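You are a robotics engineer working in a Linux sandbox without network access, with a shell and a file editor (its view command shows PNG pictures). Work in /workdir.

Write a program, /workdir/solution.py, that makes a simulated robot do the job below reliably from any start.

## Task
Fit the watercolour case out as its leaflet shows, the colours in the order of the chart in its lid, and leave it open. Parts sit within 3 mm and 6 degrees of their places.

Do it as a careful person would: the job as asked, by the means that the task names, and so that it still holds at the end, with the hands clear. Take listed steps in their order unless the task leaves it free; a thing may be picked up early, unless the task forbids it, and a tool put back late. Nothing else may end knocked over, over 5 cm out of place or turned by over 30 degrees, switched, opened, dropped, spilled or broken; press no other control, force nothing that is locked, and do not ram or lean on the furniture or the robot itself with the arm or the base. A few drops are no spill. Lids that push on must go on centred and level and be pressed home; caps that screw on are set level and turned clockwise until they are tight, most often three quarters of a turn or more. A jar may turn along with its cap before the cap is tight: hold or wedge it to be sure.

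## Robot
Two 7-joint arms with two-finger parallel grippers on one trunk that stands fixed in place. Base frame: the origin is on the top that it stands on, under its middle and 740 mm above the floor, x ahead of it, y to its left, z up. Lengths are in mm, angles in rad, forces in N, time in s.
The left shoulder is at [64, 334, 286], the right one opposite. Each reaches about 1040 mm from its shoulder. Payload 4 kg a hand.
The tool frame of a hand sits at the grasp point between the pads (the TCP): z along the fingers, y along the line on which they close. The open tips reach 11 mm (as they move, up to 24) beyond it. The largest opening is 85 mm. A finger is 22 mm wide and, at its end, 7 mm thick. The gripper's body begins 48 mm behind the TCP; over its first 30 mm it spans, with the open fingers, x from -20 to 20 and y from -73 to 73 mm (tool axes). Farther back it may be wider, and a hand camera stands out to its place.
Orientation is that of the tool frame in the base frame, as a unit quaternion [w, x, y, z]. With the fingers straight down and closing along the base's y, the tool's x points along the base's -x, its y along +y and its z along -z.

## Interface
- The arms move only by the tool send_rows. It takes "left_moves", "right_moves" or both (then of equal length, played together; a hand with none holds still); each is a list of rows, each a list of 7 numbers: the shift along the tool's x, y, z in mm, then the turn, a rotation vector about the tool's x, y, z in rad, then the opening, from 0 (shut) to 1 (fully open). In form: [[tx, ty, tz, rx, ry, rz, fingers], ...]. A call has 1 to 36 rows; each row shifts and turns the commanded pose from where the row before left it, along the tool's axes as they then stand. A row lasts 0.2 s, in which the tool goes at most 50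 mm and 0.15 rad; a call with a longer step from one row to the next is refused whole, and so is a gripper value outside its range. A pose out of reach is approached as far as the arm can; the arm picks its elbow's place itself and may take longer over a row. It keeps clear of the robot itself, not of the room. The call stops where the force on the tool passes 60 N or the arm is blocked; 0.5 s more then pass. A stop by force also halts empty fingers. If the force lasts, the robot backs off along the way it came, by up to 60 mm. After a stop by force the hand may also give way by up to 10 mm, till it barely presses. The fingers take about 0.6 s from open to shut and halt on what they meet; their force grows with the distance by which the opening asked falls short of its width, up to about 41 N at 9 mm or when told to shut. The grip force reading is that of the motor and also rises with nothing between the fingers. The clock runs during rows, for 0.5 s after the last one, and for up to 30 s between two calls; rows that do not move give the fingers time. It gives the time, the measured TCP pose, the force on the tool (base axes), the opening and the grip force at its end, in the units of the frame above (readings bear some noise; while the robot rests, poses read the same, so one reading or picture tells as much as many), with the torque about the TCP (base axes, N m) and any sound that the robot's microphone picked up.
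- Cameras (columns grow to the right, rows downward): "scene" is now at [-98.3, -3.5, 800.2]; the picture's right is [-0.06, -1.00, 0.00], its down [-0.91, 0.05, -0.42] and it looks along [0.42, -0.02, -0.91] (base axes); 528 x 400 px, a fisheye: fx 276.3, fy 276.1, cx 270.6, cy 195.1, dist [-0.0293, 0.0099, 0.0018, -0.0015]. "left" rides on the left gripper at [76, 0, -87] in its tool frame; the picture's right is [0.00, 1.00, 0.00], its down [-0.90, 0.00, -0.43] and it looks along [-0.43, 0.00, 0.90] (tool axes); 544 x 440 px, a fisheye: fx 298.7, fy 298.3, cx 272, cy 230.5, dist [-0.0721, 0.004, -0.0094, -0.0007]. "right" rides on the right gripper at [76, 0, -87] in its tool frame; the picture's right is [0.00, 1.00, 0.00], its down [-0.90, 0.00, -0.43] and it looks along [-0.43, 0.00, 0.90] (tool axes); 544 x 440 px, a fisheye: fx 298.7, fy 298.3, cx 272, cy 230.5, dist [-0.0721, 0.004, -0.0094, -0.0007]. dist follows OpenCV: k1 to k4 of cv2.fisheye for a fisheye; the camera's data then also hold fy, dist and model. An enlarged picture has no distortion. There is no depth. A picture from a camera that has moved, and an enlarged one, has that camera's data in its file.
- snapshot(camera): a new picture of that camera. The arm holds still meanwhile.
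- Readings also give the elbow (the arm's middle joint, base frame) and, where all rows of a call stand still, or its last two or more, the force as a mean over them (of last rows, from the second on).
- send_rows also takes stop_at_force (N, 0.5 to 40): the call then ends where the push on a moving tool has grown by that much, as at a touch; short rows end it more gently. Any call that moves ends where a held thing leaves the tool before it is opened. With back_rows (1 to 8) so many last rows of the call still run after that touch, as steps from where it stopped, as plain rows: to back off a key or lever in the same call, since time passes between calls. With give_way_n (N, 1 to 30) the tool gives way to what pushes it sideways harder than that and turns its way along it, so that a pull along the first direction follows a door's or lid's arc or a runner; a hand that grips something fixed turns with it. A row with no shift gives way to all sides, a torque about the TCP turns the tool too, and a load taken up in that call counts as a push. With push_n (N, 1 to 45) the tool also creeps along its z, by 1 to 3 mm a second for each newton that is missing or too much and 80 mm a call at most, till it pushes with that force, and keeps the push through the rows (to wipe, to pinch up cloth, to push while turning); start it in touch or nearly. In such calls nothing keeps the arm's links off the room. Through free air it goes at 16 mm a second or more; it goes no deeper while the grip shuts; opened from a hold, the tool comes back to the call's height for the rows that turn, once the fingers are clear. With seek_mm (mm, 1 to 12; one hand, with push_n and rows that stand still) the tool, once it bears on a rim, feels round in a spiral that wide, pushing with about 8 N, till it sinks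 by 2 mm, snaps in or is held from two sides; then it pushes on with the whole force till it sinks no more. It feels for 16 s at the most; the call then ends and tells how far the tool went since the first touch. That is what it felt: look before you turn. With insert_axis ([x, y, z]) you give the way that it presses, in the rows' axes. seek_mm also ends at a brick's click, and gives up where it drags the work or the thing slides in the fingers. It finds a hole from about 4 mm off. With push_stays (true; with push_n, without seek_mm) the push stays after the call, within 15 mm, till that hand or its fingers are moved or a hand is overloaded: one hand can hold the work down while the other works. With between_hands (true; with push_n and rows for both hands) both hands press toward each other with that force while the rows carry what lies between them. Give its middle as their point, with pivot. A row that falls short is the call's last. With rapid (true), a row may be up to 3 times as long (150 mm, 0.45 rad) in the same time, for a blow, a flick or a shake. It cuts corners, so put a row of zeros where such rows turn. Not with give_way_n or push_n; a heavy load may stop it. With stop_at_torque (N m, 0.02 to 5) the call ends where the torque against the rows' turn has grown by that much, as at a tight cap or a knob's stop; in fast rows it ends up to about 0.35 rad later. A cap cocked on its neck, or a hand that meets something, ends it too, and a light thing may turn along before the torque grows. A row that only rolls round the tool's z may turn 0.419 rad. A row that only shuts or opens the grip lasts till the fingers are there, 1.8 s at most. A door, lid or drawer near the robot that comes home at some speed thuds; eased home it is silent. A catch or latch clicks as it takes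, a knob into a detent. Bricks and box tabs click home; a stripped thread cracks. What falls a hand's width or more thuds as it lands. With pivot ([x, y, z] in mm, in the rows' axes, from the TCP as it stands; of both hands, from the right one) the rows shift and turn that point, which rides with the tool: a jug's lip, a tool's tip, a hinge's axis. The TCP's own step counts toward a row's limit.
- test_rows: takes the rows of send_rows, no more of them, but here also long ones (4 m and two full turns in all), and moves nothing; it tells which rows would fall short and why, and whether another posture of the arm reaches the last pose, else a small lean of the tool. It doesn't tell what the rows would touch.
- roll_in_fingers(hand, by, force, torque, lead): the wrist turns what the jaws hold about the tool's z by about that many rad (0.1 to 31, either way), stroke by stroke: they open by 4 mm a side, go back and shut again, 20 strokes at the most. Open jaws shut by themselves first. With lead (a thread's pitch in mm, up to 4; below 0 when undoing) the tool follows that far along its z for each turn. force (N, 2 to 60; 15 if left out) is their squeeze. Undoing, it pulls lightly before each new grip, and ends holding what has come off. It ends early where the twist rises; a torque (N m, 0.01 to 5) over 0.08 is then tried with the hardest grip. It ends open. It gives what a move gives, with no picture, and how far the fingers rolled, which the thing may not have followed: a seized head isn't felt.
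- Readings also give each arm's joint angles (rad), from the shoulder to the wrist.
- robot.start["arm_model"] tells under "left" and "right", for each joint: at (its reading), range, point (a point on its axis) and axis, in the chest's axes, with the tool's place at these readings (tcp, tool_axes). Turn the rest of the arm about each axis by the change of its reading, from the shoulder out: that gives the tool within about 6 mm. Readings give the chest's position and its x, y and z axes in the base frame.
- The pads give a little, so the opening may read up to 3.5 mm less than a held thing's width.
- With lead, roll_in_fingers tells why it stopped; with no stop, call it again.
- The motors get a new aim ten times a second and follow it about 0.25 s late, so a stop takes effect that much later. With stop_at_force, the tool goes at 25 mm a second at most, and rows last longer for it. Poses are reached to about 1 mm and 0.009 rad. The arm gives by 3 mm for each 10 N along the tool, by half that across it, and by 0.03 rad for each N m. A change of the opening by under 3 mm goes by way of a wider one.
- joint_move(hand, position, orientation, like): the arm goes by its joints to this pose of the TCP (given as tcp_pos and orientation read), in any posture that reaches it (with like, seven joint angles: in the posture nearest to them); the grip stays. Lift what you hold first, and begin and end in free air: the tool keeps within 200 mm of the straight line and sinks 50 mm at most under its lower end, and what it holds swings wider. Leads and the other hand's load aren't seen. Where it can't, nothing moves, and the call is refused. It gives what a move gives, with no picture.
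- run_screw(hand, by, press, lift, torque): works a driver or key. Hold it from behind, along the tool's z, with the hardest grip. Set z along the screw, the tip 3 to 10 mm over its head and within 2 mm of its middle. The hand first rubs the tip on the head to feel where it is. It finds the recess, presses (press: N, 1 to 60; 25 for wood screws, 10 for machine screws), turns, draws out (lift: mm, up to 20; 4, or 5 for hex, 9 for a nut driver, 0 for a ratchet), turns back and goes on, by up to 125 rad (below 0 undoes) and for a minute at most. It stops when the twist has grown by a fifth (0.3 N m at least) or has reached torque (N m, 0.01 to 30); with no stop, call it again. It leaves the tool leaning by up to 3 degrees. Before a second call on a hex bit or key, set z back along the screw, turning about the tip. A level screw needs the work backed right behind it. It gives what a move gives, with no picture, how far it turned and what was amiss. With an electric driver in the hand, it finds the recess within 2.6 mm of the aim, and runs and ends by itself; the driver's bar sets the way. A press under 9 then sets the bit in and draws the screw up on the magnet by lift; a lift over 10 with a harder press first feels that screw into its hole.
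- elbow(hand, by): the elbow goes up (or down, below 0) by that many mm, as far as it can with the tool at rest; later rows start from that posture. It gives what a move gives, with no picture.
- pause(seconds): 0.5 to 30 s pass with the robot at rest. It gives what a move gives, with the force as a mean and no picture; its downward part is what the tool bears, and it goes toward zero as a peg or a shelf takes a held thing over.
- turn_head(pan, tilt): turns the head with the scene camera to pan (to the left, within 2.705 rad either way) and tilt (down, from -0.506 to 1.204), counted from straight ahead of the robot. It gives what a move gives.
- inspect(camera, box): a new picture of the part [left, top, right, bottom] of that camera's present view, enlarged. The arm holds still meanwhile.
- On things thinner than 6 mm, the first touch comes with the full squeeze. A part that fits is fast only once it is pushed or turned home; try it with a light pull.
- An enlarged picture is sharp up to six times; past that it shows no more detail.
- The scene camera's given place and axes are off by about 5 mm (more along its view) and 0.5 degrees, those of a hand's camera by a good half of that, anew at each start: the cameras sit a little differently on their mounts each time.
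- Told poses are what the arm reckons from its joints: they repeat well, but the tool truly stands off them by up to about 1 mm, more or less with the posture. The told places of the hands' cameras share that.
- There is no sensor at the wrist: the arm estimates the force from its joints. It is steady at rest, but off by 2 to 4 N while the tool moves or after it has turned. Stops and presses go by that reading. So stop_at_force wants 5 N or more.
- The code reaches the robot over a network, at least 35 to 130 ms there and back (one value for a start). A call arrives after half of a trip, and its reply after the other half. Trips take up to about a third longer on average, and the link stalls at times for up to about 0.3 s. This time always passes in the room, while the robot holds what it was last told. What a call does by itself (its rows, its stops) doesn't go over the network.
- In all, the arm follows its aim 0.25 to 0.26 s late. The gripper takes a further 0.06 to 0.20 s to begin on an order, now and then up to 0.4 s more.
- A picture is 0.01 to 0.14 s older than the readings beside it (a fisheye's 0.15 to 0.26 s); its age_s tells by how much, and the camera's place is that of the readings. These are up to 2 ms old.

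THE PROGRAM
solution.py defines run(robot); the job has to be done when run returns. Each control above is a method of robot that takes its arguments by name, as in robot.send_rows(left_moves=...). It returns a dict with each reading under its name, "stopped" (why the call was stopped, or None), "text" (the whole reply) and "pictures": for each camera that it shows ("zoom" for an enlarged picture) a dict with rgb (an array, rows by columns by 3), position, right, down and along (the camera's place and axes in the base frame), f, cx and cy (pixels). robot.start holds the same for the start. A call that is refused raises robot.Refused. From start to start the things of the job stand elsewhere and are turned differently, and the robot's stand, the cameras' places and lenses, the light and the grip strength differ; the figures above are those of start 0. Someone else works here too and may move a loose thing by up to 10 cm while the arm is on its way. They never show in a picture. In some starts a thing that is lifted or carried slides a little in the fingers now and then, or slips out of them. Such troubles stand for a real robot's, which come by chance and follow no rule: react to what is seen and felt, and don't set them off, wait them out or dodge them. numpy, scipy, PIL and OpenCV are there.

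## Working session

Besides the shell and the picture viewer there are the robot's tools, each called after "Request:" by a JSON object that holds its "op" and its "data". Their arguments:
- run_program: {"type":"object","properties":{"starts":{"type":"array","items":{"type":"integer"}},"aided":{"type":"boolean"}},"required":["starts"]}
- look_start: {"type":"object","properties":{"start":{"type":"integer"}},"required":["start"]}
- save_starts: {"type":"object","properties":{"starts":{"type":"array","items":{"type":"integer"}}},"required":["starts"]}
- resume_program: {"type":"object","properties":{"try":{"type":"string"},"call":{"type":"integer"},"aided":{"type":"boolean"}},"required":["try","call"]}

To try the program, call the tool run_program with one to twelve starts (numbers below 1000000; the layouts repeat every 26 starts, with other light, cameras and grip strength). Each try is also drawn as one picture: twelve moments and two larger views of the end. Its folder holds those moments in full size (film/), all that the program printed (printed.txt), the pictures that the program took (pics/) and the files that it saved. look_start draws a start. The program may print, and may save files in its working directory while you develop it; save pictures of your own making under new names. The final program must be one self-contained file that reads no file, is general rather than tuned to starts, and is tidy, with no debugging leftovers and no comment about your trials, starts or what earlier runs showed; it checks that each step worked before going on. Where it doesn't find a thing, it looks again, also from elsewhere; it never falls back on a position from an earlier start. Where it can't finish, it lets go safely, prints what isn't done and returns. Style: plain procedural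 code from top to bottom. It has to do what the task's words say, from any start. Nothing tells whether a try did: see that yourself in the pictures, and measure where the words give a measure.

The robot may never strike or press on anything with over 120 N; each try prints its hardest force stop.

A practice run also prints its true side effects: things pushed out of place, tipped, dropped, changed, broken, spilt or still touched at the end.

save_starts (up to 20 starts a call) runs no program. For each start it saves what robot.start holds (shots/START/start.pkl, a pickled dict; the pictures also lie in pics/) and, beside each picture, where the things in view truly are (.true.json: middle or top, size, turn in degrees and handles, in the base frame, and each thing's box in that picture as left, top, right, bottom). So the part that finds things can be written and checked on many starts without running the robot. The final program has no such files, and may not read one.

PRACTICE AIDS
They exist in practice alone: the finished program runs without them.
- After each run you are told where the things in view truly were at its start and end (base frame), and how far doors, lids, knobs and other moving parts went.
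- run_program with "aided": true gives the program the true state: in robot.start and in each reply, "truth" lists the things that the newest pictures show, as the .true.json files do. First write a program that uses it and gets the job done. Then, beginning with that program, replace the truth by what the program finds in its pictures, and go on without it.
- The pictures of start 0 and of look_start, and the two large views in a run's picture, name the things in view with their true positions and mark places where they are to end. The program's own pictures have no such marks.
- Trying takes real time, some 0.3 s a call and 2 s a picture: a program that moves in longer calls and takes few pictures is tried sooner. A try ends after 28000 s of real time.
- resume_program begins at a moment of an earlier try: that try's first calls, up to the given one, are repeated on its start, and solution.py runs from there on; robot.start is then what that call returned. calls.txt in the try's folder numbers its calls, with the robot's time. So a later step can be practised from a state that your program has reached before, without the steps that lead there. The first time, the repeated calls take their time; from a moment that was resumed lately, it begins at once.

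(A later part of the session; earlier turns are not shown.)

```bash
cd /workdir; ls; ls dev runs; cat dev/build.sh; cat dev/p1_geo.py
```

```text
dev
pics
runs
shots
solution.py
start0
dev:
G.py
b1.py
base.py
build.sh
bundle.py
he0.npy
he0.py
m_case.py
m_f2.py
m_fing.py
m_mv.py
m_parts.py
meas.py
p1_geo.py
p2_find.py
p3_arm.py
p4_job.py
show.py
t_find.py
t_fing.py
tail_gap.py
tail_log.py
tail_nudge.py
tail_survey.py
tools.py

runs:
002_start1
003_start0
005_start0
006_start0
007_start0
008_start0
009_start0
010_start0
011_start10
011_start24
011_start4
011_start5
012_start0
013_start0
014_start0
015_start0
016_start0
017_start0
018_start0
#!/bin/sh
# build.sh [dev]: writes /workdir/solution.py from the parts (dev: with the logging tail)
cd /workdir/dev && cat p[0-9]_*.py > ../solution.py
[ "$1" = dev ] && cat tail_log.py >> ../solution.py
python3 -m py_compile ../solution.py && wc -l ../solution.py; rm -rf ../__pycache__
"""Fit out the watercolour case as its leaflet shows, with the right hand and its camera.

The order is the leaflet's: the two pan rails, the row of colours by the hinge, the front row,
the dipper and the mixing well, the brush. The order of the colours is read from the lid's chart.
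Poses are 4 x 4 matrices in the base frame; lengths are in mm and angles in rad.
"""
from types import SimpleNamespace

import cv2
import numpy as np
from scipy.ndimage import gaussian_filter, gaussian_filter1d, maximum_filter, maximum_filter1d
from scipy.optimize import linear_sum_assignment
from scipy.spatial.transform import Rotation

# ---------------------------------------------------------------- sizes of the set and the hand
# A thing's frame has z up and its origin in the middle of its top face (the brush: of its axis,
# with x toward the tip). The fingers close along its y.
# The case's x runs from the hinge to its front, its y from the rails to the round pockets.
BOARD_TOP = 9.0
POCKET_DEPTH = 7.0
RAIL_POCKETS = [(-38.5, -29.0), (38.5, -29.0)]
PAN_POCKETS = [-54.0, -18.0, 18.0, 54.0]
CUP_POCKETS = {"dipper": (-36.7, 80.0), "well": (35.1, 80.0)}
BRUSH_PLACE = (0.0, -29.0, 9.0)
BRUSH_RESTS = (-65.0, 7.0)
PART_KINDS = ("rail", "block", "dipper", "well", "brush")
HALF = {"case": (74.0, 114.0), "rail": (25.0, 75.0), "block": (20.0, 13.0), "dipper": (20.0, 20.0),
        "well": (26.0, 26.0), "brush": (72.0, 6.0)}
HEIGHT = {"case": 13.0, "rail": 11.0, "block": 15.0, "dipper": 26.0, "well": 18.0, "brush": 6.0}
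# The turn after which a thing looks the same again; zero for the round ones.
SYMMETRY = {"case": 2 * np.pi, "rail": np.pi, "block": np.pi, "dipper": 0.0, "well": 0.0, "brush": 2 * np.pi}
# The brush's outline: distance from its middle toward the tip, and radius there.
BRUSH_SHAPE = np.array([(-72, 4.3), (-52, 6.0), (45, 6.0), (56, 4.7), (60, 4.6), (72, 0.5)])
# The chart's frame has x up the lid from the hinge and z out of the paper. Its top row is first.
SWATCHES = np.array([(x, y, 0) for x in (99.0, 50.3) for y in (69.5, 23.8, -22.0, -67.7)])
HINGE_X = -74.0
LID_ANGLE = np.radians(105)
CHART_BEHIND_HINGE = 12.0
FULL_OPENING = 85.0
SHOULDER = np.array([60.0, -330.0, 286.0])
WRIST_LENGTH = 310.0
WRIST_FROM_SHOULDER = 250.0
PLAN_HEIGHT = 23.0

# For each kind: the width that is gripped, how far the fingertips go below its origin, and the
# opening before and after. A rail is held by the two outer walls between its pockets.
GRIPS = {"rail": (80.8, 6.7, 85.0, 85.0), "block": (26.0, 7.2, 32.0, 30.0), "dipper": (40.0, 12.0, 48.0, 45.0),
         "well": (52.0, 9.0, 60.0, 57.0), "brush": (12.0, 4.5, 22.0, 16.0)}

X, Y, Z = np.eye(3)


# ---------------------------------------------------------------- poses
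def pose(position=(0, 0, 0), turn=(0, 0, 0)):
    T = np.eye(4)
    T[:3, :3] = Rotation.from_rotvec(turn).as_matrix()
    T[:3, 3] = position
    return T


def flat_pose(x, y, z, yaw=0.0):
    return pose((x, y, z), (0, 0, yaw))


def shifted(T, by):
    return pose(by) @ T


def between(A, B):
    """B as seen from A."""
    return np.linalg.inv(A) @ B


def six(T):
    return np.r_[T[:3, 3], Rotation.from_matrix(T[:3, :3]).as_rotvec()]


def apply(T, points):
    return np.asarray(points, float) @ T[:3, :3].T + T[:3, 3]


def yaw_of(T):
    return np.arctan2(T[1, 0] - T[0, 1] * np.sign(T[2, 2]), T[0, 0] + T[1, 1] * np.sign(T[2, 2]))


def tilt_of(T):
    return np.arccos(min(1.0, abs(T[2, 2])))


def levelled(T):
    return flat_pose(*T[:3, 3], yaw_of(T))


def wrapped(angle, period=2 * np.pi):
    return (angle + period / 2) % period - period / 2


FINGERS_DOWN = pose(turn=(np.pi, 0, 0))
NOMINAL_MOUNT = pose((76.5, 0, -86), (0, -0.445, 0)) @ pose(turn=(0, 0, np.pi / 2))


def tip_reach(width):
    """How far the fingertips reach beyond the TCP at this opening."""
    return np.sqrt(57.15 ** 2 - (width / 2 - 5.4) ** 2) - 32.5


# ---------------------------------------------------------------- cameras
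# A view is a picture's dict with two more entries: "pose" (right, down, along) and "hidden",
# the boxes (pose, half sizes) that may stand between the camera and what it looks at.
def project(view, points):
    x, y, z = apply(np.linalg.inv(view["pose"]), np.atleast_2d(points)).T
    if view.get("dist") is None:
        scale = 1 / np.maximum(z, 1.0)
    else:
        radius = np.hypot(x, y) + 1e-9
        angle = np.arctan2(radius, z)
        scale = angle * (1 + sum(k * angle ** (2 * i + 2) for i, k in enumerate(view["dist"]))) / radius
    return np.stack([view["cx"] + view["f"] * x * scale,
                     view["cy"] + view.get("fy", view["f"]) * y * scale], 1)


def in_sight(view, points, margin=6):
    uv = project(view, points)
    rows, columns = view["rgb"].shape[:2]
    seen = (uv > margin).all(1) & (uv < [columns - margin, rows - margin]).all(1)
    for box, half in view["hidden"]:
        to_box = np.linalg.inv(box)
        eye = apply(to_box, view["pose"][:3, 3])
        ray = apply(to_box, np.atleast_2d(points)) - eye + 1e-9
        ends = np.stack([(-half - eye) / ray, (half - eye) / ray])
        enter, leave = ends.min(0).max(1), ends.max(0).min(1)
        seen &= ~((enter < leave) & (enter < 1) & (leave > 0))
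    return seen


def sample(image, uv):
    uv = uv.astype(np.float32)
    return cv2.remap(image, uv[..., 0], uv[..., 1], cv2.INTER_LINEAR, borderMode=cv2.BORDER_REPLICATE)


def colours_at(view, points):
    return sample(view["rgb"].astype(np.float32), project(view, points)[None])[0]


def hand_boxes(tool, width):
    tip = tip_reach(width)
    boxes = [((0, 0, -75), (21, 75, 29))]
    for side in (-1, 1):
        boxes.append(((0, side * (width / 2 + 3.3), tip - 18), (11.5, 4.2, 18.5)))
        boxes.append(((0, side * (width / 2 + 10), tip - 22), (8, 4.5, 17)))
        boxes.append(((0, side * (width / 2 + 16), tip - 52), (20, 17, 14)))
    return [(tool @ pose(middle), np.array(half, float)) for middle, half in boxes]


def part_box(kind, T, grow=1.0):
    top = HEIGHT[kind] if kind == "brush" else 0.0
    return (T @ pose((0, 0, (top - HEIGHT[kind]) / 2)),
            np.array([*HALF[kind], (top + HEIGHT[kind]) / 2]) + grow)


def behind(view, boxes):
    return {**view, "hidden": view["hidden"] + list(boxes)}


# ---------------------------------------------------------------- edge models
# A model is an array of marks, short pieces of edge. A mark holds four vectors: its middle, half
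# its length, the way to its whiter side (zero if unknown) and the normal of the face that must be
# turned to the camera for it to show.
def line(a, b, facing, whiter=(0, 0, 0), step=6.0):
    a, b = np.array(a, float), np.array(b, float)
    count = max(1, round(np.linalg.norm(b - a) / step))
    return [[a + (b - a) * (i + 0.5) / count, (b - a) / count / 2, whiter, facing] for i in range(count)]


def facing_of(edge, outward):
    return {"top": Z, "foot": outward, "floor": -outward}[edge]


def rectangle(middle, half_x, half_y, edge, whiter_outside=0, step=6.0):
    marks = []
    for out, far, along, length in ((X, half_x, Y, half_y), (Y, half_y, X, half_x)):
        for outward in (out, -out):
            centre, arm = np.array(middle) + outward * far, along * (length - 2.0)
            marks += line(centre - arm, centre + arm, facing_of(edge, outward), outward * whiter_outside, step)
    return marks


def circle(middle, radius, edge, whiter_outside=0):
    marks = []
    for angle in np.linspace(0, 2 * np.pi, 32, endpoint=False):
        outward = np.array([np.cos(angle), np.sin(angle), 0])
        marks.append([np.array(middle) + outward * radius, np.cross(Z, outward) * 1.7,
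                      outward * whiter_outside, facing_of(edge, outward)])
    return marks


def case_marks(empty):
    """The case's edges, with the floors of the pockets that are named in empty."""
    marks = [m for m in rectangle((0, 0, 0), 74, 114, "top", step=8) if m[0][0] > -73]
    marks += [m for m in rectangle((0, 0, -11.7), 74, 114, "foot", step=16) if m[0][0] > -73]
    for name, (x, y) in enumerate(RAIL_POCKETS):
        marks += rectangle((x, y, 0), 25.65, 75.6, "top")
        if name in empty:
            marks += rectangle((x, y, -6.7), 25.65, 75.6, "floor", step=9)
    for name, (x, y) in CUP_POCKETS.items():
        marks += circle((x, y, 0), HALF[name][0] + 0.6, "top")
        if name in empty:
            marks += circle((x, y, -6.4), HALF[name][0] + 0.6, "floor")
    return np.array(marks, float)


def rail_marks(free_standing):
    marks = rectangle((0, 0, 0), 24.94, 74.7, "top")
    if free_standing:
        marks += rectangle((0, 0, -9.75), 24.94, 74.7, "foot", 1)
    for y in PAN_POCKETS:
        marks += rectangle((0, y, 0), 20.35, 13.45, "top", step=8)
        marks += rectangle((0, y, -7), 20.35, 13.45, "floor", step=12)
    return np.array(marks, float)


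def block_marks():
    return np.array(rectangle((0, 0, 0), 20, 13, "top", -1, 4) + rectangle((0, 0, -0.3), 18.7, 11.75, "top", 1, 4)
                    + rectangle((0, 0, -13.4), 20, 13, "foot", step=6), float)


def cup_marks(kind):
    radius = HALF[kind][0]
    return np.array(circle((0, 0, -0.4), radius - 0.1, "top") + circle((0, 0, 0), radius - 1.9, "top")
                    + circle((0, 0, 0.5 - HEIGHT[kind]), radius, "foot"), float)


def brush_marks(T, view):
    """The outline of the round brush as this view sees it."""
    eye = apply(np.linalg.inv(T), view["pose"][:3, 3]) * (Y + Z)
    far = np.linalg.norm(eye)
    up, across = eye / far, np.cross(X, eye / far)
    marks = []
    for side in (-1, 1):
        outline = [X * s + r * (up * r / far + side * across) for s, r in BRUSH_SHAPE]
        for a, b in zip(outline, outline[1:]):
            marks += line(a, b, up, step=5)
    for (s, r), whiter in zip(BRUSH_SHAPE[[0, 2, 3]], (0 * X, X, -X)):
        arc = [X * s + r * (up * np.cos(a) + across * np.sin(a)) for a in np.linspace(-1.1, 1.1, 6)]
        for a, b in zip(arc, arc[1:]):
            marks += line(a, b, up, whiter)
    return np.array(marks, float)


def marks_at(T, marks):
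    return marks @ T[:3, :3].T + np.outer([1, 0, 0, 0], T[:3, 3])


def chart_marks():
    return np.array([m for middle in SWATCHES for m in rectangle(middle, 16.5, 20.4, "top", 1, 8)], float)


def finger_marks(width):
    """The finger pads in the tool's frame: the light strip on their side, and their outline."""
    tip = tip_reach(width)
    top = tip - 37.5
    marks = []
    for side in (-1, 1):
        face, inner, outer = (side * (width / 2 + y) for y in (0.0, 1.6, 6.6))
        marks += line((11, inner, top + 2), (11, inner, tip - 6), X, side * Y, 4)
        marks += line((11, outer, top + 2), (11, outer, tip - 6), X, step=4)
        marks += line((11, inner + side * 0.5, top), (11, outer - side * 0.5, top), X, step=1.3)
        marks += line((10.2, inner, tip - 2.3), (10.2, outer - side * 0.7, tip - 2.3), X, Z, 1.1)
        marks += line((-11, face, top + 2), (-11, face, tip - 7), X, -side * Y, 4)
        marks += line((-5, face, tip), (5, face, tip), X, -side * Y, 3)
    return np.array(marks, float)


# ---------------------------------------------------------------- fitting a model to pictures
def edge_profiles(view, marks, T, reach):
    """For each mark in sight: the strength of the picture's edges along the line across it."""
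    middle = apply(T, marks[:, 0])
    half, whiter, facing = (marks[:, i] @ T[:3, :3].T for i in (1, 2, 3))
    to_eye = view["pose"][:3, 3] - middle
    far = np.linalg.norm(to_eye, axis=1)
    keep = ((to_eye * facing).sum(1) > 0.12 * far) & in_sight(view, middle - half) & in_sight(view, middle + half)
    if keep.sum() < 4:
        return None
    middle, half, whiter = middle[keep], half[keep], whiter[keep]
    uv = project(view, middle)
    along = project(view, middle + half) - uv
    across = along[:, ::-1] * [-1, 1] / np.linalg.norm(along, axis=1)[:, None]
    sign = np.sign(((project(view, middle + 0.1 * whiter) - uv) * across).sum(1))[:, None]
    px_per_mm = view["f"] / np.median((middle - view["pose"][:3, 3]) @ view["pose"][:3, 2])
    count = int(2 * reach * px_per_mm) + 8
    offsets = np.arange(-count, count + 1) / 2
    grid = (uv[:, None, None] + along[:, None, None] * np.linspace(-1, 1, 9)[None, :, None, None]
            + across[:, None, None] * offsets[None, None, :, None])
    strips = np.sqrt(sample(view["rgb"].astype(np.float32), grid.reshape(-1, len(offsets), 2)) + 8)
    strips = strips.reshape(len(uv), 9, -1, 3).mean(1)
    either = np.linalg.norm(gaussian_filter1d(strips, 1.8, axis=1, order=1), axis=2) / np.sqrt(3)
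    signed = np.maximum(gaussian_filter1d(strips.min(2), 1.8, axis=1, order=1) * sign, 0)
    moved = [project(view, apply(T @ pose(d[:3], d[3:]), marks[keep, 0]))
             for d in np.diag([0.01] * 3 + [1e-4] * 3)]
    slopes = np.stack([((m - uv) * across).sum(1) for m in moved], 1) / ([0.01] * 3 + [1e-4] * 3)
    return SimpleNamespace(strength=2 * np.where(sign != 0, signed, either), offsets=offsets / px_per_mm,
                           slopes=slopes / px_per_mm, pixel=1 / px_per_mm)


def search(views, models, T, span):
    """The pose within span (six half ranges in T's own axes) at which most marks lie on edges."""
    lever = np.abs(models[0][:, 0]).max()
    scale = np.array([1, 1, 1, lever, lever, lever])
    extent = np.array(span) * scale
    step = 0.5
    while np.prod(2 * np.ceil(extent / step) + 1) > 30000:
        step *= 1.15
    axes = [np.arange(-np.ceil(e / step), np.ceil(e / step) + 1) * step for e in extent]
    trials = np.stack(np.meshgrid(*axes, indexing="ij"), -1).reshape(-1, 6) / scale
    scores = np.zeros(len(trials), np.float32)
    for view, marks in zip(views, models):
        edges = edge_profiles(view, marks, T, np.linalg.norm(extent) + 2 * step)
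        if edges is None:
            continue
        spacing = edges.pixel / 2
        worth = edges.strength ** 2 / (edges.strength ** 2 + 0.15 ** 2)
        worth = maximum_filter1d(worth, 2 * int(0.5 * step / spacing) + 1, axis=1).astype(np.float32)
        for row, slope in zip(worth, edges.slopes):
            index = np.rint((trials @ slope - edges.offsets[0]) / spacing).astype(int)
            scores += row[np.clip(index, 0, len(row) - 1)]
    best = trials[np.argmax(scores * (1 - 0.02 * ((trials * scale / (extent + step)) ** 2).sum(1)))]
    return T @ pose(best[:3], best[3:]), step


def refine(views, models, T, expected, sigma):
    """Draws the marks onto the nearest edges. Gives the pose and the share of marks on an edge."""
    share = 0.0
    for width in (1.0, 0.6, 0.4, 0.4):
        slopes, gaps, weights, pixel = [], [], [], 0.0
        for view, marks in zip(views, models):
            edges = edge_profiles(view, marks, T, 2.5)
            if edges is None:
                continue
            s, pixel = edges.strength, max(pixel, edges.pixel)
            peaks = (s[:, 1:-1] > s[:, :-2]) & (s[:, 1:-1] >= s[:, 2:])
            near = np.exp(-0.5 * (edges.offsets[1:-1] / max(width, pixel)) ** 2)
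            at, rows = 1 + np.argmax(peaks * s[:, 1:-1] * near, axis=1), np.arange(len(s))
            a, b, c = s[rows, at - 1], s[rows, at], s[rows, at + 1]
            gaps.append(edges.offsets[at] + edges.pixel / 4 * np.clip((a - c) / (a - 2 * b + c - 1e-9), -1, 1))
            weights.append(b ** 2 / (b ** 2 + 0.12 ** 2))
            slopes.append(edges.slopes)
        if not gaps:
            return T, 0.0
        J, gap, weight = np.concatenate(slopes), np.concatenate(gaps), np.concatenate(weights)
        prior, pull, change = np.diag(0.3 ** 2 / np.square(sigma)), six(between(T, expected)), np.zeros(6)
        for _ in range(6):
            w = weight / (1 + ((gap - J @ change) / (0.5 * max(width, pixel))) ** 2)
            change = np.linalg.solve(J.T @ (J * w[:, None]) + prior, J.T @ (w * gap) + prior @ pull)
        T = T @ pose(change[:3], change[3:])
        share = np.sum(weight * (np.abs(gap - J @ change) < max(0.35, 0.8 * pixel))) / max(len(gap), 16)
    return T, share


def fit(views, models, expected, span, sigma):
    """The pose near the expected one at which the models (one for each view) match the views."""
    T, step = search(views, models, expected, span)
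    if step > 0.6:
        lever = np.abs(models[0][:, 0]).max()
        fine = np.array([1, 1, 1, 1 / lever, 1 / lever, 1 / lever]) * 1.3 * step
        T, step = search(views, models, T, np.minimum(fine, span))
    return max((refine(views, models, start, expected, sigma) for start in (expected, T)), key=lambda r: r[1])
```

```bash
cd /workdir; cat dev/p2_find.py; cat dev/p3_arm.py
```

```text
# ---------------------------------------------------------------- finding things from above
def marks_of(kind, T, view):
    """The edges of a thing that stands free."""
    if kind == "case":
        return case_marks([0, 1, "dipper", "well"])
    if kind == "rail":
        return rail_marks(True)
    if kind == "block":
        return block_marks()
    return brush_marks(T, view) if kind == "brush" else cup_marks(kind)


def looks_like(kind, colours, spread, usual):
    """Whether these colours, in a picture of this usual brightness, can be the middle of the kind."""
    red, green, blue = np.moveaxis(colours, -1, 0) + 3
    brightness = colours.mean(-1) / usual
    saturation = np.ptp(colours, axis=-1) / (colours.max(-1) + 3)
    return {"case": brightness > 0,
            "rail": (saturation < 0.3) & (brightness < 1.05),
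            "block": (saturation > 0.24) & (spread < 0.045),
            "dipper": (blue < 0.45 * red) & (blue < 0.62 * green) & (green > 0.45 * red) & (green < red),
            "well": (saturation < 0.25) & (brightness > 0.95),
            "brush": (green < 0.78 * red) & (blue > 0.88 * green) & (blue < red)}[kind]


def plan_of(view, balance=1.0):
    """The view as a plan in cells of 2 mm: colours, and how plain an edge faces each of twelve ways."""
    eye, axis = view["pose"][:3, 3], view["pose"][:3, 2]
    steps = np.arange(-260.0, 260.0)
    grid = eye + axis * (PLAN_HEIGHT - eye[2]) / axis[2] + steps[:, None, None] * X + steps[None, :, None] * Y
    colours = sample(view["rgb"].astype(np.float32), project(view, grid.reshape(-1, 3)).reshape(520, 520, 2))
    colours *= np.float32(balance)
    seen = in_sight(view, grid[::2, ::2].reshape(-1, 3)).reshape(260, 260)
    gx, gy = (gaussian_filter(np.sqrt(colours + 8), (1.1, 1.1, 0), order) for order in ((1, 0, 0), (0, 1, 0)))
    xx, xy, yy = (gx * gx).mean(2), (gx * gy).mean(2), (gy * gy).mean(2)
    across = [np.sqrt(np.abs(xx * np.cos(a) ** 2 + xy * np.sin(2 * a) + yy * np.sin(a) ** 2))
              for a in np.arange(12) * np.pi / 12]
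    plain = [np.maximum(across[i] - across[i - 6], 0) for i in range(12)]
    edges = np.array([maximum_filter(p / (p + 0.2), 3)[::2, ::2] * seen for p in plain], np.float32)
    colours = gaussian_filter(colours, (1.5, 1.5, 0))[::2, ::2]
    mean = cv2.blur(colours, (7, 7))
    spread = np.sqrt(np.abs(cv2.blur(colours ** 2, (7, 7)) - mean ** 2).sum(2)) / (np.linalg.norm(mean, axis=2) + 30)
    return SimpleNamespace(edges=edges, colours=cv2.blur(colours, (3, 3)), spread=spread, seen=seen, eye=eye,
                           usual=np.median(colours[seen].mean(1)), corner=grid[0, 0, :2])


def outline_matches(plan, kind):
    """The places at which the kind's outline lies on the plan's edges, around a colour that suits it."""
    marks = marks_of(kind, np.eye(4), {"pose": pose((0, 0, 1000))})
    marks = marks[marks[:, 3, 2] > 0.5]
    marks = marks[::max(1, len(marks) // 70)]
    height = PLAN_HEIGHT if kind == "brush" else BOARD_TOP + HEIGHT[kind]
    scale = (plan.eye[2] - PLAN_HEIGHT) / (plan.eye[2] - height)
    lever = np.linalg.norm(marks[:, 0], axis=1).max()
    pad, size = int(lever * scale / 2) + 2, len(plan.seen)
    edges = np.pad(plan.edges, ((0, 0), (pad, pad), (pad, pad)))
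    best, best_yaw = np.zeros((2, size, size), np.float32)
    for yaw in np.arange(0, max(SYMMETRY[kind], 1e-3), 2.5 / lever):
        offsets = np.rint(apply(flat_pose(0, 0, 0, yaw), marks[:, 0])[:, :2] * scale / 2).astype(int) + pad
        facing = np.rint((np.arctan2(marks[:, 1, 1], marks[:, 1, 0]) + yaw) * 12 / np.pi + 6).astype(int) % 12
        score = sum(edges[k, i:i + size, j:j + size] for (i, j), k in zip(offsets, facing)) / len(marks)
        best_yaw[score > best] = yaw
        best = np.maximum(best, score)
    best *= plan.seen & looks_like(kind, plan.colours, plan.spread, plan.usual)
    return [SimpleNamespace(kind=kind, score=best[i, j], colour=plan.colours[i, j], pose=flat_pose(
        *(plan.eye[:2] + (plan.corner + [2 * i, 2 * j] - plan.eye[:2]) / scale), height, best_yaw[i, j]))
        for i, j in np.argwhere((best == maximum_filter(best, 11)) & (best > 0.45))]


def gap_to(kind, T, points):
    """How far these points are from the thing, seen from above; below zero inside it."""
    local = np.abs(apply(np.linalg.inv(levelled(T)), np.atleast_2d(points))[:, :2])
    if not SYMMETRY[kind]:
        return np.linalg.norm(local, axis=1) - HALF[kind][0]
    beyond = local - HALF[kind]
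    return np.linalg.norm(np.maximum(beyond, 0), axis=1) + np.minimum(beyond.max(1), 0)


def case_in(views):
    """The case's pose in these views from above, or None."""
    matches = [(m.score, i, m.pose) for i, view in enumerate(views) for m in outline_matches(plan_of(view), "case")]
    if not matches:
        return None
    _, index, rough = max(matches, key=lambda m: m[0])
    case, share = fit([views[index]], [case_marks([])], rough, (4, 4, 2, 0, 0, 0.04), (3, 3, 1, 0.002, 0.002, 0.1))
    return levelled(case) if share > 0.55 else None


def things_in(views, balance):
    """The parts that these views from above show, the surest first."""
    plans = [plan_of(view, balance) for view in views]
    matches = [m for plan in plans for kind in PART_KINDS for m in outline_matches(plan, kind) if m.score > 0.56]
    things = []
    for match in sorted(matches, key=lambda m: -m.score):
        rivals = [t for t in things if t.kind == match.kind or {t.kind, match.kind} <= {"block", "dipper", "well"}]
        body = apply(match.pose, np.linspace(-0.6, 0.6, 9)[:, None] * [*HALF[match.kind], 0])
        if all(gap_to(t.kind, t.pose, body).min() > 0 for t in rivals):
            things.append(match)
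    return things


# ---------------------------------------------------------------- the chart
def chart_pose(case):
    return case @ pose((HINGE_X, 0, 0), (0, -LID_ANGLE, 0)) @ pose((0, 0, CHART_BEHIND_HINGE), (np.pi, 0, 0))


def lid_box(case):
    return chart_pose(case) @ pose((74, 0, 3)), np.array([76.0, 115.0, 10.0])


def read_chart(view, case):
    """The colours of the eight swatches and of the paper; None unless the chart shows plainly."""
    chart, share = fit([view], [chart_marks()], chart_pose(case), (6, 6, 0, 0, 0.12, 0), (3, 3, 3, 0.01, 0.1, 0.01))
    if share < 0.6 or not in_sight(view, apply(chart, SWATCHES)).all():
        return None
    patch = np.array([(x, y, 0) for x in np.linspace(-10, 10, 5) for y in np.linspace(-14, 14, 5)])
    swatches = [np.median(colours_at(view, apply(chart, middle + patch)), axis=0) for middle in SWATCHES]
    paper = np.median(colours_at(view, apply(chart, [(x, y, 0) for x in (23, 76) for y in (-84, -78, 53)])), axis=0)
    return np.array(swatches), paper


def colour_gaps(these, those):
    """How unlike each of these colours is each of those. Shade and sheen count for little."""
    def tone(colours):
        red, green, blue = np.atleast_2d(colours).T
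        chroma = (red - (green + blue) / 2) + 1j * (green - blue) * np.sqrt(3) / 2
        return np.angle(chroma), np.log(np.abs(chroma) + 1)
    (hue_a, depth_a), (hue_b, depth_b) = tone(these), tone(those)
    return np.hypot(wrapped(hue_a[:, None] - hue_b) / 0.2, (depth_a[:, None] - depth_b) / 0.4)


# ---------------------------------------------------------------- the arm
def read_pose(reading, hand="right"):
    w, x, y, z = reading[hand + "_orientation"]
    return pose(reading[hand + "_tcp_pos"], Rotation.from_quat([x, y, z, w]).as_rotvec())


def tool_pose(arm):
    return read_pose(arm.reading)


def width_of(arm):
    return arm.reading["right_width"]


def hand_pose(position, yaw=0.0, lean=0.0):
    """Fingers down, the camera on the side that yaw points to, the wrist leaning that way too."""
    return flat_pose(*position, yaw) @ FINGERS_DOWN @ pose(turn=(0, -lean, 0))


def camera_side(tool):
    return np.arctan2(tool[1, 0], tool[0, 0])


def rows_between(A, B, opening, pace):
    shift, turn = B[:3, 3] - A[:3, 3], six(between(A, B))[3:]
    count = int(max(1, np.ceil(np.linalg.norm(shift) / pace), np.ceil(np.linalg.norm(turn) / 0.14)))
    axes = [(A @ pose(turn=turn * i / count))[:3, :3] for i in range(count)]
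    return [[float(v) for v in (*(R.T @ shift / count), *(turn / count), opening)] for R in axes]


def move(arm, goals, width=None, pace=40.0, rest=1, **options):
    """Takes the tool through these poses. Gives why it stopped short, or None."""
    if width is not None:
        arm.opening = float(np.clip(width / FULL_OPENING, 0, 1))
    rows = [row for A, B in zip([tool_pose(arm)] + goals, goals) for row in rows_between(A, B, arm.opening, pace)]
    rows += [[0, 0, 0, 0, 0, 0, arm.opening]] * rest
    stopped = None
    while rows and not stopped:
        arm.reading = arm.robot.send_rows(right_moves=rows[:36], **options)
        rows, stopped = rows[36:], arm.reading["stopped"]
    return stopped


def height_of(arm):
    return arm.reading["right_tcp_pos"][2]


def rise(arm, height):
    """Goes straight up to this height of the TCP."""
    if height > height_of(arm):
        move(arm, [shifted(tool_pose(arm), Z * (height - height_of(arm)))], pace=12.0)


def lower(arm, height, pace):
    """Goes straight down to this height of the TCP, or to a touch. Gives the height that it reached."""
    stopped = move(arm, [shifted(tool_pose(arm), Z * (height - height_of(arm)))], pace=pace, stop_at_force=8.0)
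    reached = height_of(arm)
    if not stopped and reached > height + 1.2:
        move(arm, [shifted(tool_pose(arm), Z * (reached - height))], rest=0)
    return reached


def feel_in(arm):
    """Presses lightly down on a pocket's rim and feels round for the pocket."""
    move(arm, [], push_n=9.0, seek_mm=2.0, insert_axis=[float(v) for v in -tool_pose(arm)[2, :3]])


def settle(arm, goal, point):
    """Nudges the tool, whose joints stick a little, until this point of it is as at the goal."""
    for _ in range(5):
        tool = tool_pose(arm)
        shift = (apply(goal, point) - apply(tool, point)) * (X + Y)
        roll = six(between(tool, goal))[5]
        if np.abs(shift).max() < 0.35 and abs(roll) < 0.0045:
            return
        shift *= np.abs(shift) >= 0.25
        roll *= abs(roll) >= 0.0045
        move(arm, [shifted(tool, 0.7 * np.clip(shift, -1.5, 1.5)) @ pose(turn=0.7 * roll * Z)], rest=0)


def travel(arm, case, goal, width=None):
    """Goes to the goal without sinking below either end, keeping in front of the lid."""
    def in_front(T):
        return shifted(T, case[:3, 0] * max(0.0, 10 - between(case, T)[0, 3]))
    here = tool_pose(arm)
    start, end = in_front(here), in_front(goal)
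    turn = camera_side(end) - camera_side(start)
    halfway = pose(turn=Z * turn / 2) @ start
    halfway[:3, 3] = (start[:3, 3] + end[:3, 3]) / 2
    near = np.linalg.norm(goal[:2, 3] - here[:2, 3]) < 45 and abs(turn) < 0.3
    return move(arm, [goal] if near else [start, halfway, end, goal], width)


def as_view(arm, picture):
    tool = tool_pose(arm)
    return {**picture, "pose": tool @ arm.mount, "tool": tool, "hidden": hand_boxes(tool, width_of(arm))}


def wide_view(arm):
    return as_view(arm, arm.robot.snapshot(camera="right")["pictures"]["right"])


def close_view(arm, points):
    """An enlarged picture that takes in these points."""
    lens = as_view(arm, arm.robot.start["pictures"]["right"])
    rows, columns = lens["rgb"].shape[:2]
    uv = project(lens, points)
    middle = (uv.min(0) + uv.max(0)) / 2
    half = np.clip(np.ptp(uv, axis=0).max() / 2, 46, 150)
    middle = np.clip(middle, half, np.array([columns, rows]) - half)
    box = [int(v) for v in (*(middle - half), *(middle + half))]
    return as_view(arm, arm.robot.inspect(camera="right", box=box)["pictures"]["zoom"])


def around(T, half_x, half_y):
    return apply(T, [(half_x, 0, 0), (-half_x, 0, 0), (0, half_y, 0), (0, -half_y, 0)])


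def clear_left_hand(robot):
    here = read_pose(robot.start, "left")
    above = shifted(here, Z * max(0.0, 330 - here[2, 3]))
    aside = shifted(above, [450 - here[0, 3], max(0.0, 300 - here[1, 3]), 0])
    robot.send_rows(left_moves=(rows_between(here, above, 1.0, 40) + rows_between(above, aside, 1.0, 40))[:36])


def face_the_robot(arm, goal):
    """Brings the hand to the goal, rolling the wrist through the middle of its range."""
    here = tool_pose(arm)
    position = np.array([*here[:2, 3], max(here[2, 3], 300.0)])
    yaw = camera_side(here)
    yaw = yaw - 2 * np.pi * np.round((yaw - arm.reading["right_joint angles"][6]) / (2 * np.pi))
    halfway = hand_pose((position + [*goal[:2, 3], position[2]]) / 2, yaw / 2)
    move(arm, [hand_pose(position, yaw), halfway, goal], width=FULL_OPENING)


def calibrate_camera(arm):
    """Finds how the camera truly sits, from the finger pads in its picture."""
    tool, width = tool_pose(arm), width_of(arm)
    view = close_view(arm, apply(tool, [(0, y, z) for y in (-58, 58) for z in (-30, 15)]))
    view = {**view, "pose": NOMINAL_MOUNT, "hidden": []}
    T, share = fit([view], [finger_marks(width)], np.eye(4), (9, 9, 9, 0, 0, 0), (4, 4, 4, 0.005, 0.005, 0.005))
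    if share > 0.6:
        arm.mount = np.linalg.inv(T) @ NOMINAL_MOUNT
    return share > 0.6
```

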